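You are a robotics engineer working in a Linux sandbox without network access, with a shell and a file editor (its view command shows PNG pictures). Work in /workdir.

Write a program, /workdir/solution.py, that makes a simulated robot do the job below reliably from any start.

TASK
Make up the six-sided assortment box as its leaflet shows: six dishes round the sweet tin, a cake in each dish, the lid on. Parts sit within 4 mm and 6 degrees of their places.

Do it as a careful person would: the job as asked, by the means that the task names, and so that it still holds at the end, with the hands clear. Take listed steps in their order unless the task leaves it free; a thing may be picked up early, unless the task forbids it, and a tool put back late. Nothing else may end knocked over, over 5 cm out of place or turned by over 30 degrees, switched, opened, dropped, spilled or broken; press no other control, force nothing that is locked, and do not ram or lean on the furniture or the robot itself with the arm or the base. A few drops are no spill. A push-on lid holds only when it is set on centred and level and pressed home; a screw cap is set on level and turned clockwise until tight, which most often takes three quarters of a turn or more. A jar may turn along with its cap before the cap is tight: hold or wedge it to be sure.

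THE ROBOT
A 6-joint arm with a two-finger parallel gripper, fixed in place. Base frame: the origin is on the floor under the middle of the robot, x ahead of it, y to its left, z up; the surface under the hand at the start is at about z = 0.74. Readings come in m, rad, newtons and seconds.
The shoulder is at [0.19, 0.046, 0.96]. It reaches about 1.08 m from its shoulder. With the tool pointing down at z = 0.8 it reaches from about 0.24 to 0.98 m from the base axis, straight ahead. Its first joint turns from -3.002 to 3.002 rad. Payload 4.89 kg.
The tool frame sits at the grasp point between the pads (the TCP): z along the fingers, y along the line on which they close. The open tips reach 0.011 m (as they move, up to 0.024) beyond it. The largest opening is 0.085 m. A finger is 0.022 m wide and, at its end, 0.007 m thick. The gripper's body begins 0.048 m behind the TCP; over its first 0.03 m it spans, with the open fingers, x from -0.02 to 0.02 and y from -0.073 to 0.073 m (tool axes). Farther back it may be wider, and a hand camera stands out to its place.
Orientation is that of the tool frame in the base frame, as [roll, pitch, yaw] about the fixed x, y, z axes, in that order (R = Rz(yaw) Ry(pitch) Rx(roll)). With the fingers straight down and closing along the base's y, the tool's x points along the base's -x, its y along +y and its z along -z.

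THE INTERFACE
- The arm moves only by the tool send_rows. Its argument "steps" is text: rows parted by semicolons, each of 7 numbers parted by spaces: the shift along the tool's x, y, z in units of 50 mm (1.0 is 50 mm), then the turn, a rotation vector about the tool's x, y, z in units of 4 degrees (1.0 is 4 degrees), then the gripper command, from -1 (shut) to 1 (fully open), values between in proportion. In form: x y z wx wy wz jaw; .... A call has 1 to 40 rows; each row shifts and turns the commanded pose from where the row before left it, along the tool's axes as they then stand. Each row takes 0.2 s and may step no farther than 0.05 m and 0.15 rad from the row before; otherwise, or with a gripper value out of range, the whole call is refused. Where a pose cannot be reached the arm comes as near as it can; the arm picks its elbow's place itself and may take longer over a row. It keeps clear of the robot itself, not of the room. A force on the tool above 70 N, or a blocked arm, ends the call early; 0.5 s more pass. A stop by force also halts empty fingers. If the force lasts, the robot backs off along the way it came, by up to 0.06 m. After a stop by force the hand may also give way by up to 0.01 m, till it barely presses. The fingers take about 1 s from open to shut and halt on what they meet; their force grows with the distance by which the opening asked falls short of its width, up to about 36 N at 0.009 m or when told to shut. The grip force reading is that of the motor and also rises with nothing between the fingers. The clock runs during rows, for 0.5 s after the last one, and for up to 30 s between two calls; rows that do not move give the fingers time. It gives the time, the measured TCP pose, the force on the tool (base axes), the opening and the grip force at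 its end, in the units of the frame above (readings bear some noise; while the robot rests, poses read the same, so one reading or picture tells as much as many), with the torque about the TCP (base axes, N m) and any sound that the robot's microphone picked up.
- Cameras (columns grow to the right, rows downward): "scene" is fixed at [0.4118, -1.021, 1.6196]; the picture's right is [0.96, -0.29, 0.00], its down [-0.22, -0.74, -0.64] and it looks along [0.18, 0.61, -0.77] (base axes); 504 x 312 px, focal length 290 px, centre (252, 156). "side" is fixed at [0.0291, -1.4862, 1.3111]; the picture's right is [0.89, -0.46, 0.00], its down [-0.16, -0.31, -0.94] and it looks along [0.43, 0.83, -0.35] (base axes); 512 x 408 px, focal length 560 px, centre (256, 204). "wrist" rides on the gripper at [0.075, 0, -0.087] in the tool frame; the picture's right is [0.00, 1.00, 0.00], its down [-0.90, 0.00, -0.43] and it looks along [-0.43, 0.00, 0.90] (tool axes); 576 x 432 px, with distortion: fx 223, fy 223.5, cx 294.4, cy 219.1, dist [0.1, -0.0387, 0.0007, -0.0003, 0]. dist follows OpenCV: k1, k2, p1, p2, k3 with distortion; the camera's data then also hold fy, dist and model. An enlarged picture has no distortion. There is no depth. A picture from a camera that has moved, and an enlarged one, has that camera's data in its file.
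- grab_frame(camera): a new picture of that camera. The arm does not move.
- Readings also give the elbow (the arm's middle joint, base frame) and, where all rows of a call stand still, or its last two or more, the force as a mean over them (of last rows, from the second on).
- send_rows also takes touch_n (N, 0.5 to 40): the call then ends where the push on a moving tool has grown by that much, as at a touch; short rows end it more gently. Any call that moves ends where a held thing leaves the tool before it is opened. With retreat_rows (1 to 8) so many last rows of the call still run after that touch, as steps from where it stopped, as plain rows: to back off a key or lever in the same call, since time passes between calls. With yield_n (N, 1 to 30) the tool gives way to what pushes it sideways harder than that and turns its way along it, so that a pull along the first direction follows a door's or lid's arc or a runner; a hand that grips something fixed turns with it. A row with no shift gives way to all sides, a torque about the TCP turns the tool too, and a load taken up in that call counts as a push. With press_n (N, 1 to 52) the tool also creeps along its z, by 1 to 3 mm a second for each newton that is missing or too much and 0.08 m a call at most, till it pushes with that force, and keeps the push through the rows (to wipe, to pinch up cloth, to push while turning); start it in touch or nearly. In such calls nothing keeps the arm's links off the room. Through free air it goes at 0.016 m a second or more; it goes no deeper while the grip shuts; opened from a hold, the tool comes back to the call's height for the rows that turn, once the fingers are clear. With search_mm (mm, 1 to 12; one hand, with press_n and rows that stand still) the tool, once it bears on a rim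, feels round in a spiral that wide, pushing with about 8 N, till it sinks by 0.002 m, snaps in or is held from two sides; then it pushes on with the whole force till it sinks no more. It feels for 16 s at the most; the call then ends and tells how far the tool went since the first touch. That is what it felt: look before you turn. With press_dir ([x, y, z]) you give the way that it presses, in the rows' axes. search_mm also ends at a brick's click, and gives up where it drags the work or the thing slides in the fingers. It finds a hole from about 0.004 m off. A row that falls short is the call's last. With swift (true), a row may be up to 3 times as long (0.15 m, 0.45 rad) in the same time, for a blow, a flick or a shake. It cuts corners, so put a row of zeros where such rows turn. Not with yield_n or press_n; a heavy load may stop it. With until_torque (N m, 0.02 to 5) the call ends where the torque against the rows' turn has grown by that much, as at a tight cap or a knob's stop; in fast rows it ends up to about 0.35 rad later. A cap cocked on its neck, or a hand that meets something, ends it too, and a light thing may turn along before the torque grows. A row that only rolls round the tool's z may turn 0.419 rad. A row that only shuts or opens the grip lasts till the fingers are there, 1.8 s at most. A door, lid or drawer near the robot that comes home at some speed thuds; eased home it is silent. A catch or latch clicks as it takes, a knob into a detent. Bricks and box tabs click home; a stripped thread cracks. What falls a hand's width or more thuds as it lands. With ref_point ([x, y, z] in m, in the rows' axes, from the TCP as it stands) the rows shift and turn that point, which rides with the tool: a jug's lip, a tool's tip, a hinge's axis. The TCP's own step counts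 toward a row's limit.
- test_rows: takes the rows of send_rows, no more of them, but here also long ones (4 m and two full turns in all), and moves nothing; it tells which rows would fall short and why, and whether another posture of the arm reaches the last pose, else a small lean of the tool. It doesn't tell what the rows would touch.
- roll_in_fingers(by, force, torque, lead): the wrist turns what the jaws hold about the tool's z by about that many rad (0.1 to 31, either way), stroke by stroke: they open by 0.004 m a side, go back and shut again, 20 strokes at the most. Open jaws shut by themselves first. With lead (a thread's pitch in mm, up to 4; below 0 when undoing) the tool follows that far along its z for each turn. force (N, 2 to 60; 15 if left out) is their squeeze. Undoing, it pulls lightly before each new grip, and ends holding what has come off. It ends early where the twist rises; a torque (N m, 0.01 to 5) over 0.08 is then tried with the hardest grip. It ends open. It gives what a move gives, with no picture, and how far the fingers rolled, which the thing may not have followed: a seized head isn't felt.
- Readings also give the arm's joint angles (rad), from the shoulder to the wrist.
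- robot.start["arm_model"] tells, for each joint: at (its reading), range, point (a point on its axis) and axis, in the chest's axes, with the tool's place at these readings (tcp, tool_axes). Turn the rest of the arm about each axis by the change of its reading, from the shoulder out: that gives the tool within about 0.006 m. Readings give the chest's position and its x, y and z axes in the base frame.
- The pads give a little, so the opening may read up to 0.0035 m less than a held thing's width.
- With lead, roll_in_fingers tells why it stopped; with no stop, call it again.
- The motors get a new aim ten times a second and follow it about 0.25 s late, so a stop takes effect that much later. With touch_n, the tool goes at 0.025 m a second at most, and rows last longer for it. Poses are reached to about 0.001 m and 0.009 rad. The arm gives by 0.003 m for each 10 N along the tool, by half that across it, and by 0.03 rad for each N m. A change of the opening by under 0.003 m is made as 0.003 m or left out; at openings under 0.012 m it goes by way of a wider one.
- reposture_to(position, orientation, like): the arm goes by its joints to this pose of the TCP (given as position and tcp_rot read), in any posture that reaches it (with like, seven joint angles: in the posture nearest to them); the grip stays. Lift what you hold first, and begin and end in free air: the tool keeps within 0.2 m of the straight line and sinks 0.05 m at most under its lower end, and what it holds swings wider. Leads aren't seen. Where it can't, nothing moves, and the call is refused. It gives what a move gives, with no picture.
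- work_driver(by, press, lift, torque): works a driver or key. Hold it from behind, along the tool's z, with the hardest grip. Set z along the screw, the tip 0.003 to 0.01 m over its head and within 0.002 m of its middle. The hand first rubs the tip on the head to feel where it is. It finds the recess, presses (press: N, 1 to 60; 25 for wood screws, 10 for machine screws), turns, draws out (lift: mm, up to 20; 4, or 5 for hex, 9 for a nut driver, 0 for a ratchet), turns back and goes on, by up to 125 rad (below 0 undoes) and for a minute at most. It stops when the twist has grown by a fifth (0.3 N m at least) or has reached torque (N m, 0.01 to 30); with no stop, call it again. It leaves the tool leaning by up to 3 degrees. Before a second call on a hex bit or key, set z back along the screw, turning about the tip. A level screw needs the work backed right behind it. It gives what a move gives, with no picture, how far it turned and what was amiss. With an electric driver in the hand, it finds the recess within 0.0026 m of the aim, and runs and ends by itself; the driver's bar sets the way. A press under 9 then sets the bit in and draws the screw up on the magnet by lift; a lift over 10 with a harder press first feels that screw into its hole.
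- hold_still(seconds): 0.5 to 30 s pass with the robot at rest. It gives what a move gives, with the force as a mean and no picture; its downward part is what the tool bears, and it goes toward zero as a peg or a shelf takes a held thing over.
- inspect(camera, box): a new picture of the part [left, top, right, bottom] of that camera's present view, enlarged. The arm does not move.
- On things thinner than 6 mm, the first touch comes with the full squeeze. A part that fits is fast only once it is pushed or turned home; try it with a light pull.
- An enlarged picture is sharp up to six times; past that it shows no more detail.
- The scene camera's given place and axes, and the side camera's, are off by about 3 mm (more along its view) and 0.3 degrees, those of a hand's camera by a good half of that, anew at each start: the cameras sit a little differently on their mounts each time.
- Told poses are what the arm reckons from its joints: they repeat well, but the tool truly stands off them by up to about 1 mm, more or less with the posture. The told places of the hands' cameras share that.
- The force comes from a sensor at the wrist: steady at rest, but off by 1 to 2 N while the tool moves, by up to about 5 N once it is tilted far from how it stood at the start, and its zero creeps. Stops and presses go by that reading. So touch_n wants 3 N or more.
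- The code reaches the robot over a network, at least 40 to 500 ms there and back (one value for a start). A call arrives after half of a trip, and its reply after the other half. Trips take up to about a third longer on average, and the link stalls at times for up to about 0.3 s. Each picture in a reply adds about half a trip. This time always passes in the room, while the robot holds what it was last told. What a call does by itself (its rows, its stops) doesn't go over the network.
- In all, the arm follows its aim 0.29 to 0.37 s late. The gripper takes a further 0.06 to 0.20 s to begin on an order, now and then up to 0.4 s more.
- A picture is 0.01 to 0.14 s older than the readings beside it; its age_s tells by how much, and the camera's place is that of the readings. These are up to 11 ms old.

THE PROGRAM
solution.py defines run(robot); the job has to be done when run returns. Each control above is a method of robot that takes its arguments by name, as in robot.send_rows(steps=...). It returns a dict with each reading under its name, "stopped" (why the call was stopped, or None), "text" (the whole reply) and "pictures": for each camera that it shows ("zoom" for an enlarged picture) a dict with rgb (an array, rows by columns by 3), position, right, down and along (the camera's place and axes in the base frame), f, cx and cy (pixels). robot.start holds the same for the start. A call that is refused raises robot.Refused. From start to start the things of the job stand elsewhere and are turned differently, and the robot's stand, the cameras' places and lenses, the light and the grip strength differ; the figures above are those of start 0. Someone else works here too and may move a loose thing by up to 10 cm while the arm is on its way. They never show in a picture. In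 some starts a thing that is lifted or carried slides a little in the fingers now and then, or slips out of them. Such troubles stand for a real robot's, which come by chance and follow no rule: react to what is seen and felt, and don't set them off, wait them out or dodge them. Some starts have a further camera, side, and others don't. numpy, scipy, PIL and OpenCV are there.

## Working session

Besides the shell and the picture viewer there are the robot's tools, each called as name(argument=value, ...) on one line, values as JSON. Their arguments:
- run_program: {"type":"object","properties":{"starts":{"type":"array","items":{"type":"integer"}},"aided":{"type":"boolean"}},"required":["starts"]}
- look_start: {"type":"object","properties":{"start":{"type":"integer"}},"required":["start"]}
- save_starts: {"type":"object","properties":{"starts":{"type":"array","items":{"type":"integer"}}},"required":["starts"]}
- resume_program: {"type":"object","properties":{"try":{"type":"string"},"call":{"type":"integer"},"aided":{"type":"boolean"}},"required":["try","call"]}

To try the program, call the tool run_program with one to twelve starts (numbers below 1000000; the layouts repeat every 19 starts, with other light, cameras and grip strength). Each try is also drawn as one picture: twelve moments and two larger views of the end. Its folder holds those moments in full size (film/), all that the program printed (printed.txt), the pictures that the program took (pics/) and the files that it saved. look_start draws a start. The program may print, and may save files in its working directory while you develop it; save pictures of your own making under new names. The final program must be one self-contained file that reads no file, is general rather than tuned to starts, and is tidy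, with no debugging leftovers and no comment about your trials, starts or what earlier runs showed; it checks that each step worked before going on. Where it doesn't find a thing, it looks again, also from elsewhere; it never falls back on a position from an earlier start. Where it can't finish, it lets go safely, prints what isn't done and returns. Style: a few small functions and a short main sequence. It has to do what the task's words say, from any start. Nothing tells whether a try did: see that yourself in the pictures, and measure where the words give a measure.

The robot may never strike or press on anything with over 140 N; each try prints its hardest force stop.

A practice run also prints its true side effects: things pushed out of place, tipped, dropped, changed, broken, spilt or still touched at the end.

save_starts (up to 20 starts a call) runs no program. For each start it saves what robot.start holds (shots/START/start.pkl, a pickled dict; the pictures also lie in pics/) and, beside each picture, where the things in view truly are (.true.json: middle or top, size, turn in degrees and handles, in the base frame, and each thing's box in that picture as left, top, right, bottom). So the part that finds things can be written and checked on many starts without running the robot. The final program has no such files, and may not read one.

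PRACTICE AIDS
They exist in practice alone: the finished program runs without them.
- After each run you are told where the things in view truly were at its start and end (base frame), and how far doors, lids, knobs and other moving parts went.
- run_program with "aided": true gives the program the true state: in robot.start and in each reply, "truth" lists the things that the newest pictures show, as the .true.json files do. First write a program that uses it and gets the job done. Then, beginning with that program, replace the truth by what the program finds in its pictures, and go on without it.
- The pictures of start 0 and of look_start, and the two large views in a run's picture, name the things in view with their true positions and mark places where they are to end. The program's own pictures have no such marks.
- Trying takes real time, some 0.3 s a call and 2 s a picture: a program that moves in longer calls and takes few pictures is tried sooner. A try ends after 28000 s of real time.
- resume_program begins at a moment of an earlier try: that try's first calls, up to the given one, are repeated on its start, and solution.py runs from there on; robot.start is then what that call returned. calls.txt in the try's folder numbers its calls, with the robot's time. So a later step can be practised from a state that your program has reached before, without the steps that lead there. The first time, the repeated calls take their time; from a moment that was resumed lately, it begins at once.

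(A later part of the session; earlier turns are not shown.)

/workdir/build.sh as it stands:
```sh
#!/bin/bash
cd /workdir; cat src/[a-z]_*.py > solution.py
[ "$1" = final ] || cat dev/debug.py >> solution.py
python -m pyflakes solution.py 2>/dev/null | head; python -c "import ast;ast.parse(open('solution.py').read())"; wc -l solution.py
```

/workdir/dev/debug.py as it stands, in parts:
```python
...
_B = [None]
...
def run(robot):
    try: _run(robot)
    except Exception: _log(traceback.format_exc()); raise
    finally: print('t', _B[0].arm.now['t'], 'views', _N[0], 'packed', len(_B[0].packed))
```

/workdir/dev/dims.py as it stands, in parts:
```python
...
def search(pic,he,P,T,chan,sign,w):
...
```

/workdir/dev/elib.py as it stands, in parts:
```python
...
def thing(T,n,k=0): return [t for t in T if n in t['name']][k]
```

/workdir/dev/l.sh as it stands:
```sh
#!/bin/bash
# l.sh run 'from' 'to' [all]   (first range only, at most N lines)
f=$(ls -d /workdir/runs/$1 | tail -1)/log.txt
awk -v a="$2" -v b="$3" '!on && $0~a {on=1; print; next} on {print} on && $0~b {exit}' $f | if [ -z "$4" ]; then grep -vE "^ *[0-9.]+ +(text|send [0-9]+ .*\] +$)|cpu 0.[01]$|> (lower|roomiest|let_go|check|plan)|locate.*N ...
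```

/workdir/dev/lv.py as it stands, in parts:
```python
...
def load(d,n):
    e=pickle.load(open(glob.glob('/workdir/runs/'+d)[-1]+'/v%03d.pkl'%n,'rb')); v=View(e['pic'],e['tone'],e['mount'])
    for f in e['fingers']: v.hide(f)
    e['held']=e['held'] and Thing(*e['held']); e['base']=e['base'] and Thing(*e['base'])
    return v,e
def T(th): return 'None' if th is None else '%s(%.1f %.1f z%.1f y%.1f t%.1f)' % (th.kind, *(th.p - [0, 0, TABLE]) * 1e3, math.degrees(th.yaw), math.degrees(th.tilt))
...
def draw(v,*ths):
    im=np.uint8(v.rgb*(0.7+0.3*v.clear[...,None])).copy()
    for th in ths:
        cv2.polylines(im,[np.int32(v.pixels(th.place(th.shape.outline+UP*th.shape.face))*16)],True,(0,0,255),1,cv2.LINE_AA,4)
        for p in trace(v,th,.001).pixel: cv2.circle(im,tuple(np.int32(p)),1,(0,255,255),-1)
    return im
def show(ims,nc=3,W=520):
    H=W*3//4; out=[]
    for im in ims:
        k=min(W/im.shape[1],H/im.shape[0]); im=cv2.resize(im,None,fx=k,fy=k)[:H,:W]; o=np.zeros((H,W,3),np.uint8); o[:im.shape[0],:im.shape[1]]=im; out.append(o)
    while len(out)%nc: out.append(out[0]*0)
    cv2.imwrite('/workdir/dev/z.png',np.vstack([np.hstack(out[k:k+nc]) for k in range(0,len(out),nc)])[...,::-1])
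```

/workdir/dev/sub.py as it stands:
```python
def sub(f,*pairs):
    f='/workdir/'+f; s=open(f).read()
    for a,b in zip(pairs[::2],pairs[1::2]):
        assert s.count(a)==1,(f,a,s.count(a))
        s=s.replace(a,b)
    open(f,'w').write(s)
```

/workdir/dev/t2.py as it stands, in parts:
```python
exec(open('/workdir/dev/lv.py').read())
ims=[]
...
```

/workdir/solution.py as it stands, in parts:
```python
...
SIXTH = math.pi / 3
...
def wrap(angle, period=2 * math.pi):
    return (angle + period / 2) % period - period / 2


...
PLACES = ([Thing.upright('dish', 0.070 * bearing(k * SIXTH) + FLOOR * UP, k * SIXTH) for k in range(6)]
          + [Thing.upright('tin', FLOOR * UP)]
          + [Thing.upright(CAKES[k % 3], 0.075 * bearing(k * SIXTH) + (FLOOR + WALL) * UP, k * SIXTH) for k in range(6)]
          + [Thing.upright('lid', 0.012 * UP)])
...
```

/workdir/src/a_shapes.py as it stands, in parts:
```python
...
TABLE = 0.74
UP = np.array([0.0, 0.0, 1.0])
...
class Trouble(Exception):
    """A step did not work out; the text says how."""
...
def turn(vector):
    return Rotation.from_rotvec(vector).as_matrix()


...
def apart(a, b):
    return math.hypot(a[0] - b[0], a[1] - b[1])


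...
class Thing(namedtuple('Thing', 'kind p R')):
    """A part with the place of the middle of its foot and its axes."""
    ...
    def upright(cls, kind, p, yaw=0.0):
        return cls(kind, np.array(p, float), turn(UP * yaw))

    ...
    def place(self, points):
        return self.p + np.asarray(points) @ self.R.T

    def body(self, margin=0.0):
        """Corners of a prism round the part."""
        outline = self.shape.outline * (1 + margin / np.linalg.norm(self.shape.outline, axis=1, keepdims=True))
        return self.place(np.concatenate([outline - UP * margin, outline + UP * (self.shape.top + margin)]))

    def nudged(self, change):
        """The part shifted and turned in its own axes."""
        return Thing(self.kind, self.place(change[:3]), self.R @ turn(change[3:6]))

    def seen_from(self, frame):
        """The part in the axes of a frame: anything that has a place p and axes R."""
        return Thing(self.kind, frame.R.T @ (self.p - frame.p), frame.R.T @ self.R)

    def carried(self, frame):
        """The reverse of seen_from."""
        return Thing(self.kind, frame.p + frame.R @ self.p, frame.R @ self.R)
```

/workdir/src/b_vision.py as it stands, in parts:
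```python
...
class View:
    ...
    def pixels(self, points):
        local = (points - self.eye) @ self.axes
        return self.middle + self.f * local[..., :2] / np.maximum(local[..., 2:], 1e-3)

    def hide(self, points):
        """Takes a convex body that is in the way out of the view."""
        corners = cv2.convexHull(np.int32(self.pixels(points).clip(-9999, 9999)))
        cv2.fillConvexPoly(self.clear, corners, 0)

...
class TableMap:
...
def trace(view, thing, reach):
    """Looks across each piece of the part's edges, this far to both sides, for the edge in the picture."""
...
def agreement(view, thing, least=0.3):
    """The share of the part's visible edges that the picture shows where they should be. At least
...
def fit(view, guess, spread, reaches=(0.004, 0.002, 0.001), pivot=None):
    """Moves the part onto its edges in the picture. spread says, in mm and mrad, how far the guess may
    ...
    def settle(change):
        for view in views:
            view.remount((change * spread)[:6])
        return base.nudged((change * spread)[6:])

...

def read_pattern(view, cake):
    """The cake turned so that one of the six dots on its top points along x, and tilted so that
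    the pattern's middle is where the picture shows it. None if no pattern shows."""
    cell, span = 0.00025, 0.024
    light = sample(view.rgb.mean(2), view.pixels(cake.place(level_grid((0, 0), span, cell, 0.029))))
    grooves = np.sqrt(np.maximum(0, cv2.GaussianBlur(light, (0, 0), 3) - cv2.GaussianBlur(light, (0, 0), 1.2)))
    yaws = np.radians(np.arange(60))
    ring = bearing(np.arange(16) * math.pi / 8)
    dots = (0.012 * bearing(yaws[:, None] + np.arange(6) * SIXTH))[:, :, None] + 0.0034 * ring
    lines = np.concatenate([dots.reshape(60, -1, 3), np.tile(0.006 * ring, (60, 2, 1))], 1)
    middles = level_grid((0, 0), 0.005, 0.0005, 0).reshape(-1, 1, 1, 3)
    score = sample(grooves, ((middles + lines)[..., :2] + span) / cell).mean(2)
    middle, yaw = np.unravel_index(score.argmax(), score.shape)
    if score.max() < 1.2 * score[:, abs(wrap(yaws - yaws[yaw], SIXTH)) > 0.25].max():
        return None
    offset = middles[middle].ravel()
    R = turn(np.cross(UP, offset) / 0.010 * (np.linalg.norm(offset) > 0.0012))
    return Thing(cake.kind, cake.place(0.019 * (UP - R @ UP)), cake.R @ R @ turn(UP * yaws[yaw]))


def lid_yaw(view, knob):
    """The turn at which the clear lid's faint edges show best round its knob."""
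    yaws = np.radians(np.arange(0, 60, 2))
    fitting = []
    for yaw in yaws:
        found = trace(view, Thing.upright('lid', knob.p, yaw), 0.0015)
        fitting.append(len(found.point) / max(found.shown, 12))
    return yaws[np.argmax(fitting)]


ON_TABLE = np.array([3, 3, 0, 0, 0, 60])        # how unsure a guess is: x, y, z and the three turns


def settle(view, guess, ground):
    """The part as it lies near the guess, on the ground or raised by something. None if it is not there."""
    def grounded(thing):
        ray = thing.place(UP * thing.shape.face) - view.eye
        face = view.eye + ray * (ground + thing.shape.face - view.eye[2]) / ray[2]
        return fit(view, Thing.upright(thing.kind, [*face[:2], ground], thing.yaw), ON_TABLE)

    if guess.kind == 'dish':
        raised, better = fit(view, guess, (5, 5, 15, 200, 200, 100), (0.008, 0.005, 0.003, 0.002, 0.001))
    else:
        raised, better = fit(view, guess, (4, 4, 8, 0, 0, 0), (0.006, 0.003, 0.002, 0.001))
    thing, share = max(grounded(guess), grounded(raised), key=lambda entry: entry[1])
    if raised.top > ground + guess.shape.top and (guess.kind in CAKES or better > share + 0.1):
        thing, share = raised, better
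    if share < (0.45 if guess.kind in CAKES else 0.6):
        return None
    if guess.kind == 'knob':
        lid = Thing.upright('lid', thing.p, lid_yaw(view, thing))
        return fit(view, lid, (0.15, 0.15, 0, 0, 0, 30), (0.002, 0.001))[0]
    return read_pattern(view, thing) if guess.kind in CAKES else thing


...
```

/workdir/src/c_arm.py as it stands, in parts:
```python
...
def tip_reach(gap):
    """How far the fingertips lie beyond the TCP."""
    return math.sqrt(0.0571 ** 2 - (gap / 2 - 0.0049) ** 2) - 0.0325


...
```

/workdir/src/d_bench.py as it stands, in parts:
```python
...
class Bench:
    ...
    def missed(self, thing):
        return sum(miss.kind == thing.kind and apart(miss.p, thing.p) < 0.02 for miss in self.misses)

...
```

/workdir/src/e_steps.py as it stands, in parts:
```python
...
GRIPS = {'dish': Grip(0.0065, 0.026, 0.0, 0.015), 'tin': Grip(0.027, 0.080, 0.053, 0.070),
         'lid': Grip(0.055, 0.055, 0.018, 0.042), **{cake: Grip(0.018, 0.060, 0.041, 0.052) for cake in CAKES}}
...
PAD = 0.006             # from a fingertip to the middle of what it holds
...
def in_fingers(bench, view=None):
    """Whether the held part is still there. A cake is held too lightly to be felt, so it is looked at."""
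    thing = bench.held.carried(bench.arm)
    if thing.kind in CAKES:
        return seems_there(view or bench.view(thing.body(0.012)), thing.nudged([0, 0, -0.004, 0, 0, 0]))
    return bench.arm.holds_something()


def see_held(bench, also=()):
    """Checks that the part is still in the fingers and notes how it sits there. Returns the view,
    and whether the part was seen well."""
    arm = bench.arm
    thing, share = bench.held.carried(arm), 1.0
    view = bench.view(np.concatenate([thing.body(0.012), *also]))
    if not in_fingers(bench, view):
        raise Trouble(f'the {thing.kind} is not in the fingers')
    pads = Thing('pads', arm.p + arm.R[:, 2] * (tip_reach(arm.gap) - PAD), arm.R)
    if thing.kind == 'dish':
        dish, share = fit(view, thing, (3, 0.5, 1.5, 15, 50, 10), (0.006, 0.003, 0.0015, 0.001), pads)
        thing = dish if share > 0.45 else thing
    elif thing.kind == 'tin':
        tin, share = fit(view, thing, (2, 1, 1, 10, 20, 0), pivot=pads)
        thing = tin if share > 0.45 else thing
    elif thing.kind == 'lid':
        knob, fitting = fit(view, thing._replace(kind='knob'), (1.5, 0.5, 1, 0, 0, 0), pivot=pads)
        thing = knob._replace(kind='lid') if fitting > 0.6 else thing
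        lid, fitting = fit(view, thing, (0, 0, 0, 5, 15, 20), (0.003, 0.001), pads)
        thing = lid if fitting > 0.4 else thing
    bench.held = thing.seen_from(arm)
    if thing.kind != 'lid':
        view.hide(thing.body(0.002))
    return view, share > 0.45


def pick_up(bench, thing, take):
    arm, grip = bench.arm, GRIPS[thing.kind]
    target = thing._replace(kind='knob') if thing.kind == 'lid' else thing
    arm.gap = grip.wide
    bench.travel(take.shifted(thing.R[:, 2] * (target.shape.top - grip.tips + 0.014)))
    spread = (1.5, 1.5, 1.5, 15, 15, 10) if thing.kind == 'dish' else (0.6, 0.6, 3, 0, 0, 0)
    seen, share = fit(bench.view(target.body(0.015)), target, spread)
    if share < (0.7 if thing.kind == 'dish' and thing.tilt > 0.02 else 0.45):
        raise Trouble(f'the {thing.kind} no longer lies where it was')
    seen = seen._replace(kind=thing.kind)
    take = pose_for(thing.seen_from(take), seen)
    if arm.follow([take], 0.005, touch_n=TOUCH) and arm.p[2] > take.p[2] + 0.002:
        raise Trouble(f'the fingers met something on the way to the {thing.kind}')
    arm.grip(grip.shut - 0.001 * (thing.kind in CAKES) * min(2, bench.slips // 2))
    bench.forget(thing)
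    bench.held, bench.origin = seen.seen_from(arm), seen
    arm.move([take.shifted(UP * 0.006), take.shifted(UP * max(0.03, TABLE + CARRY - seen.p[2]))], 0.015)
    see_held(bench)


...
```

View /workdir/dev/z.png

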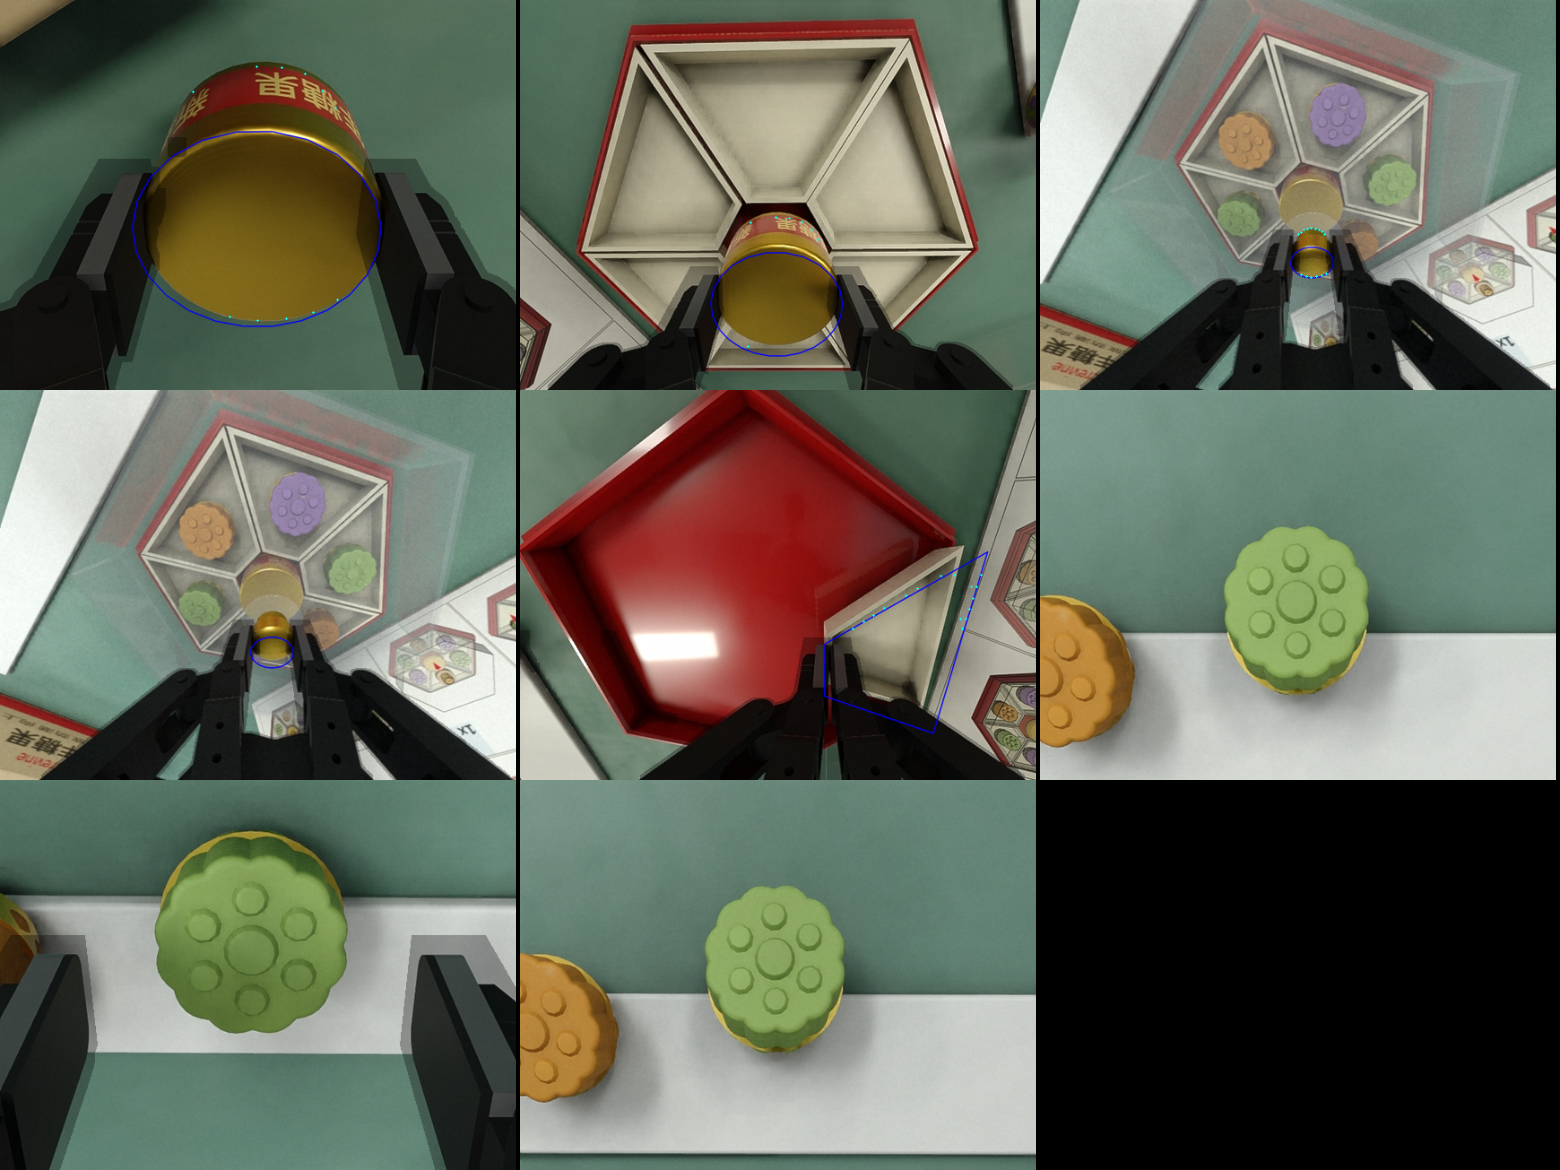

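```bash
cd /workdir && cat > dev/t3.py <<'E'
exec(open('/workdir/dev/lv.py').read())
import re
from multiprocessing import Pool
old_rp=read_pattern
src=open('/workdir/src/b_vision.py').read()
s=src[src.index('def read_pattern'):src.index('def lid_yaw')]
s=s[:s.index("    offset = middles")]+'''    offset = middles[middle].ravel()
    top = cake.nudged([*offset[:2], 0.029, 0, 0, yaws[yaw]])
    if np.linalg.norm(offset) < 0.0012:
        return top._replace(p=cake.p)
    R = turn(np.cross(UP, top.p - cake.p) / 0.014) @ top.R
    return fit(view, Thing(cake.kind, top.p - 0.029 * R[:, 2], R), (0.3, 0.3, 5, 100, 100, 0), pivot=top)[0]
'''
exec(s.replace('read_pattern','new_rp'))
def job(a):
    global read_pattern
    run,n,kind,g=a; v,e=load(run,n); v2,e2=load(run,n+1); out='%s#%d'%(run[-2:],n); ts=[]
    for rp in (old_rp,new_rp):
        read_pattern=rp
        th=settle(v,Thing.upright(kind,[g[0]/1e3,g[1]/1e3,TABLE+g[2]/1e3]),TABLE+g[2]/1e3)
        if th is None: out+=' None'; continue
        t2,q=fit(v2,th,(0.6,0.6,3,0,0,0)); ts.append(th.tilt)
        out+=' | z%.1f t%.0f a%.2f hover q%.2f %s'%((th.p[2]-TABLE)*1e3,math.degrees(th.tilt),agreement(v,th),q,(t2.seen_from(th).p*1e3))
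    return out if max(ts,default=1)>0.02 else None
jobs=[]
for d in sorted(glob.glob('/workdir/runs/0[12][359]_start*')):
    if d[-11:-8] not in ('015','019','023'): continue
    L=open(d+'/log.txt').read(); seen=set()
    for m in re.finditer(r'settle#(\d+) locate (lotus|mung|taro)\(([-\d.]+) ([-\d.]+) z([-\d.]+)[^\n]*-> [lmt]',L):
        n=int(m[1])
        if 'fit#%d pick_up'%(n+1) in L and n not in seen and not (d.endswith('37') and n>108): seen.add(n); jobs.append((d.split('/')[-1],n,m[2],[float(x) for x in m.groups()[2:]]))
with Pool(4) as p: r=p.map(job,jobs)
print(len(r)); print('\n'.join(x for x in r if x))
E
python dev/t3.py
```

```text
99
20#110 | z6.1 t14 a0.88 hover q0.91 [ 0.2  0.2 -0.8] | z3.9 t15 a1.00 hover q0.91 [0.3 0.1 1.3]
23#104 | z5.5 t11 a1.00 hover q0.96 [-0.   0.2 -2.5] | z5.3 t14 a1.00 hover q0.92 [-0.2  0.2 -2.8]
23#109 | z6.8 t14 a1.00 hover q0.91 [-0.5 -0.  -3.3] | z5.8 t15 a1.00 hover q0.82 [-0.4  0.  -2.5]
25#68 | z6.5 t14 a1.00 hover q0.83 [-0.2  0.4 -3.1] | z4.9 t15 a1.00 hover q0.92 [-0.1  0.4 -1.7]
25#72 | z4.2 t15 a0.75 hover q0.88 [ 0.1  0.2 -2.2] | z2.8 t14 a0.79 hover q0.71 [ 0.1  0.1 -0.5]
25#89 | z8.2 t9 a0.62 hover q0.62 [-0.1  0.   0.8] | z5.2 t10 a0.75 hover q0.62 [-0.1  0.1  3.6]
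25#59 | z6.6 t14 a1.00 hover q0.71 [-0.3  0.3 -3.9] | z5.0 t14 a1.00 hover q0.79 [-0.2  0.3 -2.2]
34#49 | z8.5 t17 a0.92 hover q0.52 [ 0.1  0.5 -5.5] | z5.1 t16 a1.00 hover q0.86 [-0.   0.4 -1.9]
35#72 | z10.5 t23 a0.71 hover q0.92 [-0.2  0.3 -6.7] | z5.1 t20 a0.96 hover q1.00 [0.2 0.1 0.1]
35#102 | z4.0 t9 a0.83 hover q0.71 [0.1 0.  0.2] | z3.9 t11 a1.00 hover q0.79 [ 0.2 -0.1  0.2]
37#102 | z11.6 t23 a0.75 hover q0.42 [-0.4 -0.  -5.7] | z6.1 t20 a1.00 hover q1.00 [-0.1  0.  -0.3]
37#105 | z12.9 t26 a0.54 hover q0.33 [ 0.1 -0.1  0.8] | z5.2 t19 a0.92 hover q1.00 [ 0.1 -0.1  0.6]
37#108 | z12.9 t26 a0.54 hover q0.38 [ 0.1 -0.1  0.5] | z5.3 t19 a0.96 hover q1.00 [ 0.1 -0.   0.7]
```

```bash
cd /workdir && cat > dev/p.py <<'E'
exec(open('/workdir/dev/sub.py').read())
sub('src/b_vision.py',
"""    offset = middles[middle].ravel()
    R = turn(np.cross(UP, offset) / 0.010 * (np.linalg.norm(offset) > 0.0012))
    return Thing(cake.kind, cake.place(0.019 * (UP - R @ UP)), cake.R @ R @ turn(UP * yaws[yaw]))
""",
"""    top = cake.nudged([*middles[middle].ravel()[:2], cake.shape.face, 0, 0, yaws[yaw]])
    if apart(top.p, cake.p) < 0.0012:
        return top._replace(p=cake.p)
    R = turn(np.cross(UP, top.p - cake.p) / 0.014) @ top.R
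    return fit(view, Thing(cake.kind, top.p - cake.shape.face * R[:, 2], R), (0.3, 0.3, 5, 100, 100, 0), pivot=top)[0]
""")
sub('src/e_steps.py',
"""        raise Trouble(f'the {thing.kind} no longer lies where it was')
""",
"""        bench.misses.append(thing)
        if bench.missed(thing) < 3:
            raise Trouble(f'the {thing.kind} no longer lies where it was')
        seen = target
""")
E
python dev/p.py; cat > dev/t2.py <<'E'
exec(open('/workdir/dev/lv.py').read())
ims=[]
for run,n in (('023_start32',65),('023_start32',66),('023_start25',93),('023_start25',94),('023_start32',17)):
    v,e=load(run,n); arm=Thing('a',e['p'],e['R'])
    th=e['held'].carried(arm)
    if th.kind=='lid': th=th._replace(kind='knob')
    pads=Thing('pads',arm.p+arm.R[:,2]*(tip_reach(GRIPS[e['held'].kind].shut)-PAD),arm.R)
    res=[]
    for dx in (-6,-3,0,3,6):
        for dz in (-3,0,3,6,9):
            g=th._replace(p=th.p+arm.R@[dx/1e3,0,dz/1e3])
            t,q=fit(v,g,(3,0.5,3,10,40,5),pivot=pads); res.append((q,t))
    res.sort(key=lambda x:-x[0]); print(run,n)
    for q,t in res[:12:3]: print('  %.2f'%q,arm.R.T@(t.p-th.p)*1e3,np.degrees(Rotation.from_matrix(arm.R.T@t.R@th.R.T@arm.R).as_rotvec()))
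    ims.append(draw(v,res[0][1]))
E
python dev/t2.py
```

```text
023_start32 65
  1.00 [1.  0.1 5.7] [-0.  1. -0.]
  1.00 [1.  0.1 5.5] [-0.   0.3 -0. ]
  1.00 [1.2 0.  4.9] [-0.  -0.6  0. ]
  1.00 [1.8 0.  4. ] [-0.  -1.6  0. ]
023_start32 66
  1.00 [-1.4  0.1  5.4] [-0.   1.2 -0. ]
  1.00 [-1.4  0.1  5.2] [-0.   0.5 -0. ]
  1.00 [-1.4  0.1  5.1] [-0.  -0.2  0. ]
  1.00 [-1.1  0.   4.5] [-0.  -1.2  0. ]
023_start25 93
  1.00 [3.5 0.1 4.9] [-0.   0.8 -0. ]
  1.00 [3.8 0.2 4.1] [-0.   0.6  0. ]
  1.00 [3.8 0.2 3.7] [-0.   0.3  0. ]
  1.00 [3.8 0.2 3.4] [-0.  0.  0.]
023_start25 94
  1.00 [3.5 0.1 4.8] [-0.   0.8 -0. ]
  1.00 [3.6 0.  4.2] [-0.   0.5  0. ]
  1.00 [3.5 0.1 3.7] [-0.  0.  0.]
  1.00 [3.5 0.  2.8] [-0.  -0.6  0. ]
023_start32 17
  0.47 [10.2  0.  -3.6] [-0.1  2.8  0.1]
  0.44 [ 4.9  0.  -3.3] [0.  2.8 0. ]
  0.38 [4.7 0.1 5.4] [-0.1  3.2  0.1]
  0.35 [-0.9  0.1  5.7] [-0.1  3.1  0. ]
```

```bash
cd /workdir && grep -H "askew" runs/0[12]*/printed.txt | sort | uniq -c; grep -h "see_held dish" runs/0{15,19,23}_*/log.txt | grep -oE "q[01]\.[0-9]+" | sort | uniq -c | tr '\n' ' '; cat > dev/t2.py <<'E'
exec(open('/workdir/dev/lv.py').read())
ims=[]
for run,n in (('023_start32',17),):
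    v,e=load(run,n); arm=Thing('a',e['p'],e['R'])
    th=e['held'].carried(arm)
    pads=Thing('pads',arm.p+arm.R[:,2]*(tip_reach(GRIPS[e['held'].kind].shut)-PAD),arm.R)
    res=[]
    for dx in (-4,0,4):
        for dz in (0,5):
          for rx in (-.2,-.1,0,.1,.2):
           for ry in (-.15,0,.15):
            g=th.seen_from(pads).carried(pads.nudged([dx/1e3,0,dz/1e3,rx,ry,0]))
            t,q=fit(v,g,(3,0.5,3,60,60,20),(.006,.003,.0015,.001),pivot=pads); res.append((q,t))
    res.sort(key=lambda x:-x[0]); print(run,n)
    for q,t in res[:12:2]: print('  %.2f'%q,arm.R.T@(t.carried(Thing('a',np.zeros(3),np.eye(3))).place(th.R.T@(pads.p-th.p))-pads.p)*1e3,np.degrees(Rotation.from_matrix(arm.R.T@t.R@th.R.T@arm.R).as_rotvec()))
E
python dev/t2.py; grep -E "send|> seat|see_held" runs/023_start32/log.txt | awk '$1>55 && $1<68' | cut -c1-150
```

```text
      9 runs/015_start20/printed.txt:Part 6: the dish hangs askew in the fingers.
      1 runs/015_start24/printed.txt:Part 6: the dish hangs askew in the fingers.
      1 runs/015_start26/printed.txt:Part 6: the dish hangs askew in the fingers.
      1 runs/023_start32/printed.txt:Part 1: the dish hangs askew in the fingers.
      1 q0.07       1 q0.22       3 q0.28       1 q0.29       2 q0.32       1 q0.34       1 q0.35       1 q0.36       1 q0.37       1 q0.44       1 q0.45       1 q0.66       1 q0.67       1 q0.69       1 q0.70       1 q0.74       1 q0.75       4 q0.76       3 q0.77       7 q0.78       1 q0.79       1 q0.80       1 q0.81       4 q0.82       2 q0.83       1 q0.84       2 q0.85       8 q0.87       3 q0.88      10 q0.89       3 q0.90      13 q0.91       1 q0.92       9 q0.93       9 q0.94       6 q0.95      14 q0.96       2 q0.97      33 q0.98     197 q1.00 023_start32 17
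  1.00 [ 2.3 -0.3  5.2] [ 9.5 -1.7  1.2]
  1.00 [1.1 0.1 8. ] [ 8.2 -0.4  0.4]
  1.00 [ 2.6 -0.2  4.7] [ 9.9 -1.5  1.2]
  1.00 [1.9 0.1 6.4] [ 9.2 -1.7  1.1]
  1.00 [1.1 0.1 8. ] [8.2 0.1 0.2]
  1.00 [ 3.  -0.1  4. ] [10.3 -2.1  1.6]
  56.5    send 7 [760 317 z30.8 h1.50 l0.00 r0.12] gap 26/25.6 F0.0 err [-0.2 -0.2 -0.2] [4.  2.4 3.9] f [ 0.6 -0.2  0.2] {'touch_n': 4.0}  
  58.0    send 1 [760 317 z30.8 h1.50 l0.00 r0.12] gap 0/2.8 F38.6 err [-0.3 -0.3  0.1] [4.1 4.4 4.9] f [ 0.4 -0.1  1.2]   
  59.0    send 1 [760 317 z30.8 h1.50 l0.00 r0.12] gap 0/2.8 F38.3 err [-0.3 -0.3  0.2] [4.1 4.4 4.9] f [ 0.9 -0.4  0.9]   
  60.7    send 5 [760 317 z75.6 h1.50 l0.00 r0.12] gap 0/2.8 F38.7 err [-0.1 -0.4 -0.2] [4.  2.4 4.9] f [-0.2 -0.2 -0.8]   
  60.7   fit#16 see_held dish(721.7 319.1 z45.6 y176.5 t0.3) q1.00 d [0.  0.2 1.1] [-0.1  0.   0.3]
  60.7 > seat dish(70.0 0.0 z-735.0 y0.0 t0.0) 0
  67.2    send 28 [806 103 z64.8 h-1.53 l0.00 r0.13] gap 0/2.8 F38.2 err [-0.6 -0.4  0.6] [-3.  -0.3 -1.4] f [0.  0.  0.7]   
  67.2   fit#17 see_held dish(843.2 105.8 z34.1 y2.4 t2.9) q0.45 d [-0.1  2.6 -1.5] [3.  0.5 0.3]
```

```bash
cd /workdir && cat > dev/p.py <<'E'
exec(open('/workdir/dev/sub.py').read())
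s=open('/workdir/src/e_steps.py').read()
a=s.index("def see_held"); b=s.index("def pick_up")
s=s[:a]+'''def fit_round(view, thing, pads):
    """Fits a round part between the pads, where it was or, if that shows better, where it has slid to."""
    still = fit(view, thing, (1.5, 0.7, 1, 5, 10, 0), pivot=pads)
    slid = fit(view, thing._replace(p=thing.p + 0.005 * pads.R[:, 2]), (3, 0.7, 2, 5, 10, 0), COARSE, pads)
    return slid if slid[1] > max(0.7, still[1] + 0.1) else still if still[1] > 0.55 else (thing, 0.0)


def see_held(bench, also=()):
    """Checks that the part is still in the fingers and notes how it sits there. Returns the view,
    and whether the part was seen well."""
    arm = bench.arm
    thing, share = bench.held.carried(arm), 1.0
    view = bench.view(np.concatenate([thing.body(0.012), *also]))
    if not in_fingers(bench, view):
        raise Trouble(f'the {thing.kind} is not in the fingers')
    pads = Thing('pads', arm.p + arm.R[:, 2] * (tip_reach(arm.gap) - PAD), arm.R)
    if thing.kind == 'dish':
        dish, share = fit(view, thing, (3, 0.5, 1.5, 15, 50, 10), COARSE, pads)
        thing = dish if share > 0.55 else thing
    elif thing.kind == 'tin':
        thing, share = fit_round(view, thing, pads)
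    elif thing.kind == 'lid':
        thing = fit_round(view, thing._replace(kind='knob'), pads)[0]._replace(kind='lid')
        lid, fitting = fit(view, thing, (0, 0, 0, 5, 15, 20), (0.003, 0.001), pads)
        thing = lid if fitting > 0.4 else thing
    bench.held = thing.seen_from(arm)
    if thing.kind != 'lid':
        view.hide(thing.body(0.002))
    return view, share > 0.55


'''+s[b:]
open('/workdir/src/e_steps.py','w').write(s)
sub('src/b_vision.py',"ON_TABLE = np.array([3, 3, 0, 0, 0, 60])        # how unsure a guess is: x, y, z and the three turns\n",
"ON_TABLE = np.array([3, 3, 0, 0, 0, 60])        # how unsure a guess is: x, y, z and the three turns\nCOARSE = (0.006, 0.003, 0.0015, 0.001)          # how far to look for edges, round by round\n",
"(4, 4, 8, 0, 0, 0), (0.006, 0.003, 0.002, 0.001))","(4, 4, 8, 0, 0, 0), COARSE)")
E
python dev/p.py; cat > dev/t2.py <<'E'
exec(open('/workdir/dev/lv.py').read())
import re
from multiprocessing import Pool
def job(a):
    run,n=a
    v,e=load(run,n); arm=Thing('a',e['p'],e['R'])
    th=e['held'].carried(arm)
    if th.kind=='lid': th=th._replace(kind='knob')
    pads=Thing('pads',arm.p+arm.R[:,2]*(tip_reach(GRIPS[e['held'].kind].shut)-PAD),arm.R)
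    t,q=fit_round(v,th,pads); d=arm.R.T@(t.p-th.p)*1e3
    return '%s#%d %s %.2f %s'%(run[-2:],n,th.kind,q,d) if q<0.8 or abs(d).max()>1.3 else None
jobs=[]
for d in sorted(glob.glob('/workdir/runs/0[12][359]_start*')):
    if d[-11:-8] in ('015','019','023'): jobs+=[(d.split('/')[-1],int(n)) for n in re.findall(r'fit#(\d+) see_held (?:tin|knob)',open(d+'/log.txt').read())]
with Pool(4) as p: r=p.map(job,jobs)
print(len(r)); print('\n'.join(x for x in r if x))
E
python dev/t2.py
```

```text
124
19#95 tin 0.72 [-1.1  0.1  2.6]
19#131 knob 1.00 [-1.4 -0.2  3.9]
21#111 knob 0.00 [0. 0. 0.]
22#57 tin 1.00 [0.1 0.3 3.9]
28#82 knob 0.00 [0. 0. 0.]
23#122 knob 0.00 [0. 0. 0.]
23#126 knob 0.00 [0. 0. 0.]
23#127 knob 0.00 [0. 0. 0.]
23#128 knob 0.00 [0. 0. 0.]
23#132 knob 0.00 [0. 0. 0.]
23#133 knob 0.00 [0. 0. 0.]
23#137 knob 0.00 [0. 0. 0.]
23#138 knob 0.00 [0. 0. 0.]
23#139 knob 0.00 [0. 0. 0.]
23#143 knob 0.00 [0. 0. 0.]
23#144 knob 0.00 [0. 0. 0.]
23#148 knob 0.00 [0. 0. 0.]
23#149 knob 0.57 [-1.2 -0.  -0.5]
23#150 knob 0.00 [0. 0. 0.]
25#93 knob 1.00 [3.3 0.3 4.1]
25#94 knob 1.00 [3.1 0.  4.3]
25#95 knob 1.00 [3.2 0.1 4.2]
29#83 tin 0.81 [2.7 0.2 0.5]
29#126 knob 1.00 [-1.4  0.1  4.7]
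30#95 knob 0.67 [ 0.1 -0.1  0.2]
31#91 knob 1.00 [-0.7 -0.5  5. ]
31#92 knob 1.00 [-3.  -0.2  4.7]
32#65 tin 1.00 [1.  0.1 5.3]
32#66 tin 1.00 [-1.4  0.1  5.1]
32#67 tin 1.00 [-1.5 -0.2  4.7]
32#68 tin 1.00 [-1.4 -0.   4.6]
32#113 knob 0.00 [0. 0. 0.]
33#55 knob 1.00 [-1.2  0.4  6. ]
34#47 tin 1.00 [0.6 0.1 3.9]
35#110 knob 0.77 [-0.1 -0.1  0.4]
37#90 knob 0.62 [-0.6  0.5 -0. ]
```

```bash
cd /workdir && cat > dev/t3.py <<'E'
exec(open('/workdir/dev/lv.py').read())
ims=[]
for run,n in (('015_start19',131),('023_start29',126),('023_start31',91),('023_start31',92),('023_start33',55),('015_start21',111),('015_start28',82),('015_start23',122),('023_start32',113),('015_start22',57),('023_start34',47),('023_start29',83)):
    v,e=load(run,n); arm=Thing('a',e['p'],e['R'])
    th=e['held'].carried(arm)
    if th.kind=='lid': th=th._replace(kind='knob')
    pads=Thing('pads',arm.p+arm.R[:,2]*(tip_reach(GRIPS[e['held'].kind].shut)-PAD),arm.R)
    t,q=fit_round(v,th,pads); s=fit(v, th, (1.5, 0.7, 1, 5, 10, 0), pivot=pads)
    c=v.pixels(th.place(UP*th.shape.face*(.9 if th.kind=='knob' else .7))); r=v.f*th.shape.size/.085*1.5; k=150/r
    M=np.float32([[k,0,200-k*c[0]],[0,k,150-k*c[1]]]); im=cv2.warpAffine(np.uint8(v.rgb*(.7+.3*v.clear[...,None])),M,(400,300))
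    for x,col in ((th,(255,0,0)),(t,(0,0,255))):
        for z in (x.shape.face,): cv2.polylines(im,[np.int32(((v.pixels(x.place(x.shape.outline+UP*z))-c)*k+[200,150])*16)],True,col,1,cv2.LINE_AA,4)
    for p in trace(v,t,.0015).pixel: cv2.circle(im,tuple(np.int32((p-c)*k+[200,150])),2,(0,255,255),-1)
    cv2.putText(im,'%s#%d %.2f %.2f'%(run[-2:],n,s[1],q),(5,20),0,.6,(255,255,0),2); ims.append(im)
show(ims,4,400)
E
python dev/t3.py
```

```text
(no output)
```

View /workdir/dev/z.png

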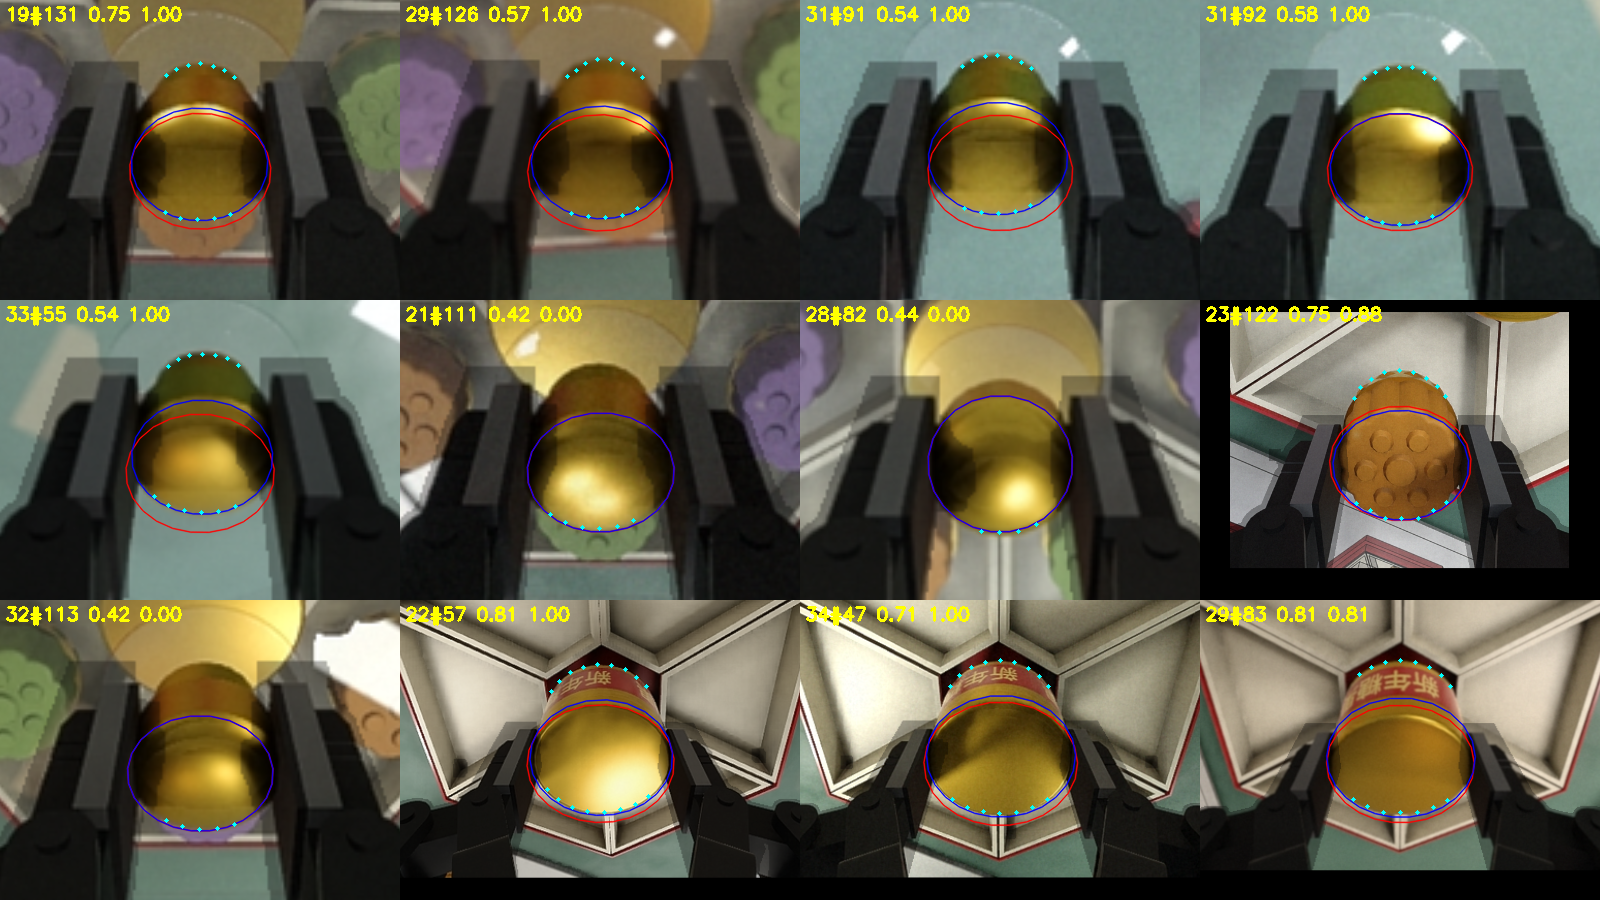

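```bash
cd /workdir && cat > dev/t2.py <<'E'
exec(open('/workdir/dev/lv.py').read())
import re
from multiprocessing import Pool
def job(a):
    run,n,err=a
    v,e=load(run,n); arm=Thing('a',e['p'],e['R'])
    th=e['held'].carried(arm)
    pads=Thing('pads',arm.p+arm.R[:,2]*(tip_reach(GRIPS[e['held'].kind].shut)-PAD),arm.R)
    s=fit(v,th,(1.5, 0.7, 1, 5, 10, 0), pivot=pads); l=fit(v, th._replace(p=th.p + 0.005 * pads.R[:, 2]), (3, 0.7, 2, 5, 10, 0), COARSE, pads)
    return run[-2:],n,th.kind[:4],s[1],arm.R.T@(s[0].p-th.p)*1e3,l[1],arm.R.T@(l[0].p-th.p)*1e3,arm.R.T@err
jobs=[]
for d in sorted(glob.glob('/workdir/runs/023_start*')):
    L=open(d+'/log.txt').read()
    for m in re.finditer(r'fit#(\d+) seat base(?:(?!fit#\d+ seat)[\s\S])*?< seat ((?:lotus|mung|taro)\([-\d.]+ [-\d.]+)',L):
        if '> fill' in m[0]: continue
        r=re.search(r'review '+re.escape(m[2][:-2])+r'[^\n]*-> \w+\(([-\d.]+) ([-\d.]+)',L[m.end():])
        a=[float(x) for x in m[2].split('(')[1].split()]
        if r: jobs.append((d.split('/')[-1],int(m[1]),np.array([float(r[1])-a[0],float(r[2])-a[1],0])))
jobs.append(('023_start29',83,np.zeros(3)))
with Pool(4) as p: r=p.map(job,jobs)
for x in r: print('%s#%d %s %.2f %s  %.2f %s  err %s'%x)
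E
python dev/t2.py | sed 's/  */ /g'
```

```text
25#72 taro 0.67 [-0.1 0. 0.2] 0.80 [-4.3 0.1 4.6] err [-0.4 0.3 0. ]
25#77 lotu 0.92 [-0.3 0.1 0.3] 1.00 [-1.9 -0.1 3.4] err [-0.1 -0.1 0. ]
29#103 lotu 0.46 [-1.1 0.2 -0.2] 0.67 [-3.3 0.3 4.6] err [-0.2 1.4 -0. ]
31#101 lotu 0.94 [-0.6 0. 0.4] 0.94 [-2.8 -0. 3.7] err [-0.3 -0.8 -0. ]
32#73 lotu 0.81 [-0.5 -0. 0.3] 0.88 [-2.4 0.2 3.2] err [ 0.4 0.3 -0. ]
34#79 mung 0.81 [-0.4 0.1 0.3] 0.88 [-2.3 0.3 3.2] err [-0.1 -0.2 0. ]
35#100 mung 1.00 [-1.5 -0.3 -0. ] 1.00 [-3. -0.3 2.5] err [-1. -0.7 -0. ]
29#83 tin 0.81 [2.7 0.2 0.5] 0.56 [ 1.4 -0. 2.7] err [0. 0. 0.]
```

```bash
cd /workdir && f=$(ls shots/*/*.true.json shots/*/pics/*.true.json 2>/dev/null | head -1); echo $f; head -c 700 $f; N=40 dev/l.sh 023_start29 '> fill 6' '> fill 7' | grep -E "tin|STOP"
```

```text
shots/0/pics/000_scene.true.json
{"time_s": 0.0, "things": [{"name": "assortment box base", "centre": [0.811, -0.381, 0.752], "size": [0.273, 0.236, 0.025], "yaw": -94.0, "tilt": 0, "foot_top_z": [0.74, 0.765], "box": [268, 128, 336, 183]}, {"name": "wedge dish", "centre": [0.597, -0.171, 0.749], "size": [0.123, 0.076, 0.019], "yaw": 66.0, "tilt": 0, "foot_top_z": [0.74, 0.759], "box": [223, 116, 244, 138]}, {"name": "wedge dish", "centre": [0.528, 0.0, 0.749], "size": [0.123, 0.076, 0.019], "yaw": 147.0, "tilt": 0, "foot_top_z": [0.74, 0.759], "box": [195, 98, 221, 114]}, {"name": "wedge dish", "centre": [0.733, -0.123, 0.749], "size": [0.123, 0.076, 0.019], "yaw": 84.0, "tilt": 0, "foot_top_z": [0.74, 0.759], "box": [251, 458.0 > examine tin(659.3 -388.3 z0.0 y0.0 t0.0)
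 462.8 settle#80 locate tin(660.3 -388.3 z0.0 y0.0 t0.0) -> tin(660.7 -387.9 z0.0 y0.0 t0.0) 1.00 1.00 1.00
 462.8 > pick_up tin(660.7 -387.9 z0.0 y0.0 t0.0) [661 -388 z47.4 h1.57 l-0.00 r0.00]
 465.8 fit#81 pick_up tin(660.6 -388.3 z-0.1 y0.0 t0.0) q1.00 d [-0.1 -0.4 -0.1] [0. 0. 0.]
 473.8 fit#82 see_held tin(660.5 -388.6 z44.8 y0.0 t0.0) q0.88 d [0.1 0.3 0.1] [-0. -0. -0.]
 473.8 > seat tin(0.0 0.0 z-735.0 y-60.0 t0.0) 6
 479.1 fit#83 see_held tin(761.8 48.6 z36.4 y0.9 t0.1) q0.81 d [-0.3 -2.9 -0.4] [-0.4 0. -0. ]
 484.1 send 11 [763 54 z53.5 h1.58 l0.01 r-0.01] gap 53/56.8 F17.0 err [ 0.5 -0.6 2.8] [-4.6 2. -2.3] f [-1.1 -1.6 0.2] T STOP stopped in row 11: the force on the tool ch
 491.1 settle#84 review tin(762.2 50.3 z7.9 y0.7 t0.3) -> tin(763.6 52.0 z5.0 y0.7 t0.0) 1.00 1.00 1.00
```

```bash
cd /workdir && cat > dev/p.py <<'E'
exec(open('/workdir/dev/sub.py').read())
sub('src/e_steps.py',
"""    still = fit(view, thing, (1.5, 0.7, 1, 5, 10, 0), pivot=pads)
    slid = fit(view, thing._replace(p=thing.p + 0.005 * pads.R[:, 2]), (3, 0.7, 2, 5, 10, 0), COARSE, pads)
    return slid if slid[1] > max(0.7, still[1] + 0.1) else still if still[1] > 0.55 else (thing, 0.0)
""",
"""    still, share = fit(view, thing, (1.5, 0.7, 1, 5, 10, 0), pivot=pads)
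    if share < 0.55 or math.dist(still.p, thing.p) > 0.0018:
        still, share = thing, 0.6
    slid, better = fit(view, thing._replace(p=thing.p + 0.005 * pads.R[:, 2]), (3, 0.7, 2, 5, 10, 0), COARSE, pads)
    return slid if better > share + 0.1 else still
""",
"        thing, share = fit_round(view, thing, pads)\n","        thing = fit_round(view, thing, pads)\n",
"pads)[0]._replace(kind='lid')","pads)._replace(kind='lid')")
s=open('/workdir/dev/debug.py').read()
s=s.replace("""    finally: print('t', _B[0].arm.now['t'], 'views', _N[0], 'packed', len(_B[0].packed))""",
"""    finally:
        print('t', round(_B[0].arm.now['t']), 'views', _N[0], 'packed', len(_B[0].packed))
        if 'truth' in robot.start: _score(robot)
def _score(robot):
    tr = robot.grab_frame(camera='wrist')['truth']; tr = tr['things'] if isinstance(tr, dict) else tr
    base = [t for t in tr if t['name'].endswith('base')]
    if not base: return
    b = Thing.upright('base', [*base[0]['centre'][:2], TABLE], _B[0].base.yaw + wrap(math.radians(base[0]['yaw'] + 90) - _B[0].base.yaw, SIXTH)); out = []
    for place in PLACES:
        g = place.carried(b); c = [t for t in tr if place.kind in t['name']]
        if not c: out.append(place.kind[0] + '?'); continue
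        t = min(c, key=lambda t: apart(t['centre'], g.p))
        out.append('%s%.1f/%.0f' % (place.kind[0], apart(t['centre'], g.p) * 1e3, 0 if place.kind == 'tin' else abs(wrap(t['yaw'] - base[0]['yaw'], 60))))
    print('err', ' '.join(out))""")
open('/workdir/dev/debug.py','w').write(s)
E
python dev/p.py; sed -i 's/t,q=fit_round(v,th,pads)/t=fit_round(v,th,pads); q=1/' dev/t3.py; ./build.sh; grep -n "DROP = " solution.py
```

```text
1300 solution.py
1201:_LOG = open('log.txt', 'w'); _N = [0]; _Q = [None]; DROP = {} #DROP
```

```bash
cd /workdir && sed -i "s/DROP = {} #DROP/DROP = {'dish':0.35,'cake':0.5,'tin':1,'lid':1} #DROP/" solution.py
```

```text
(no output)
```

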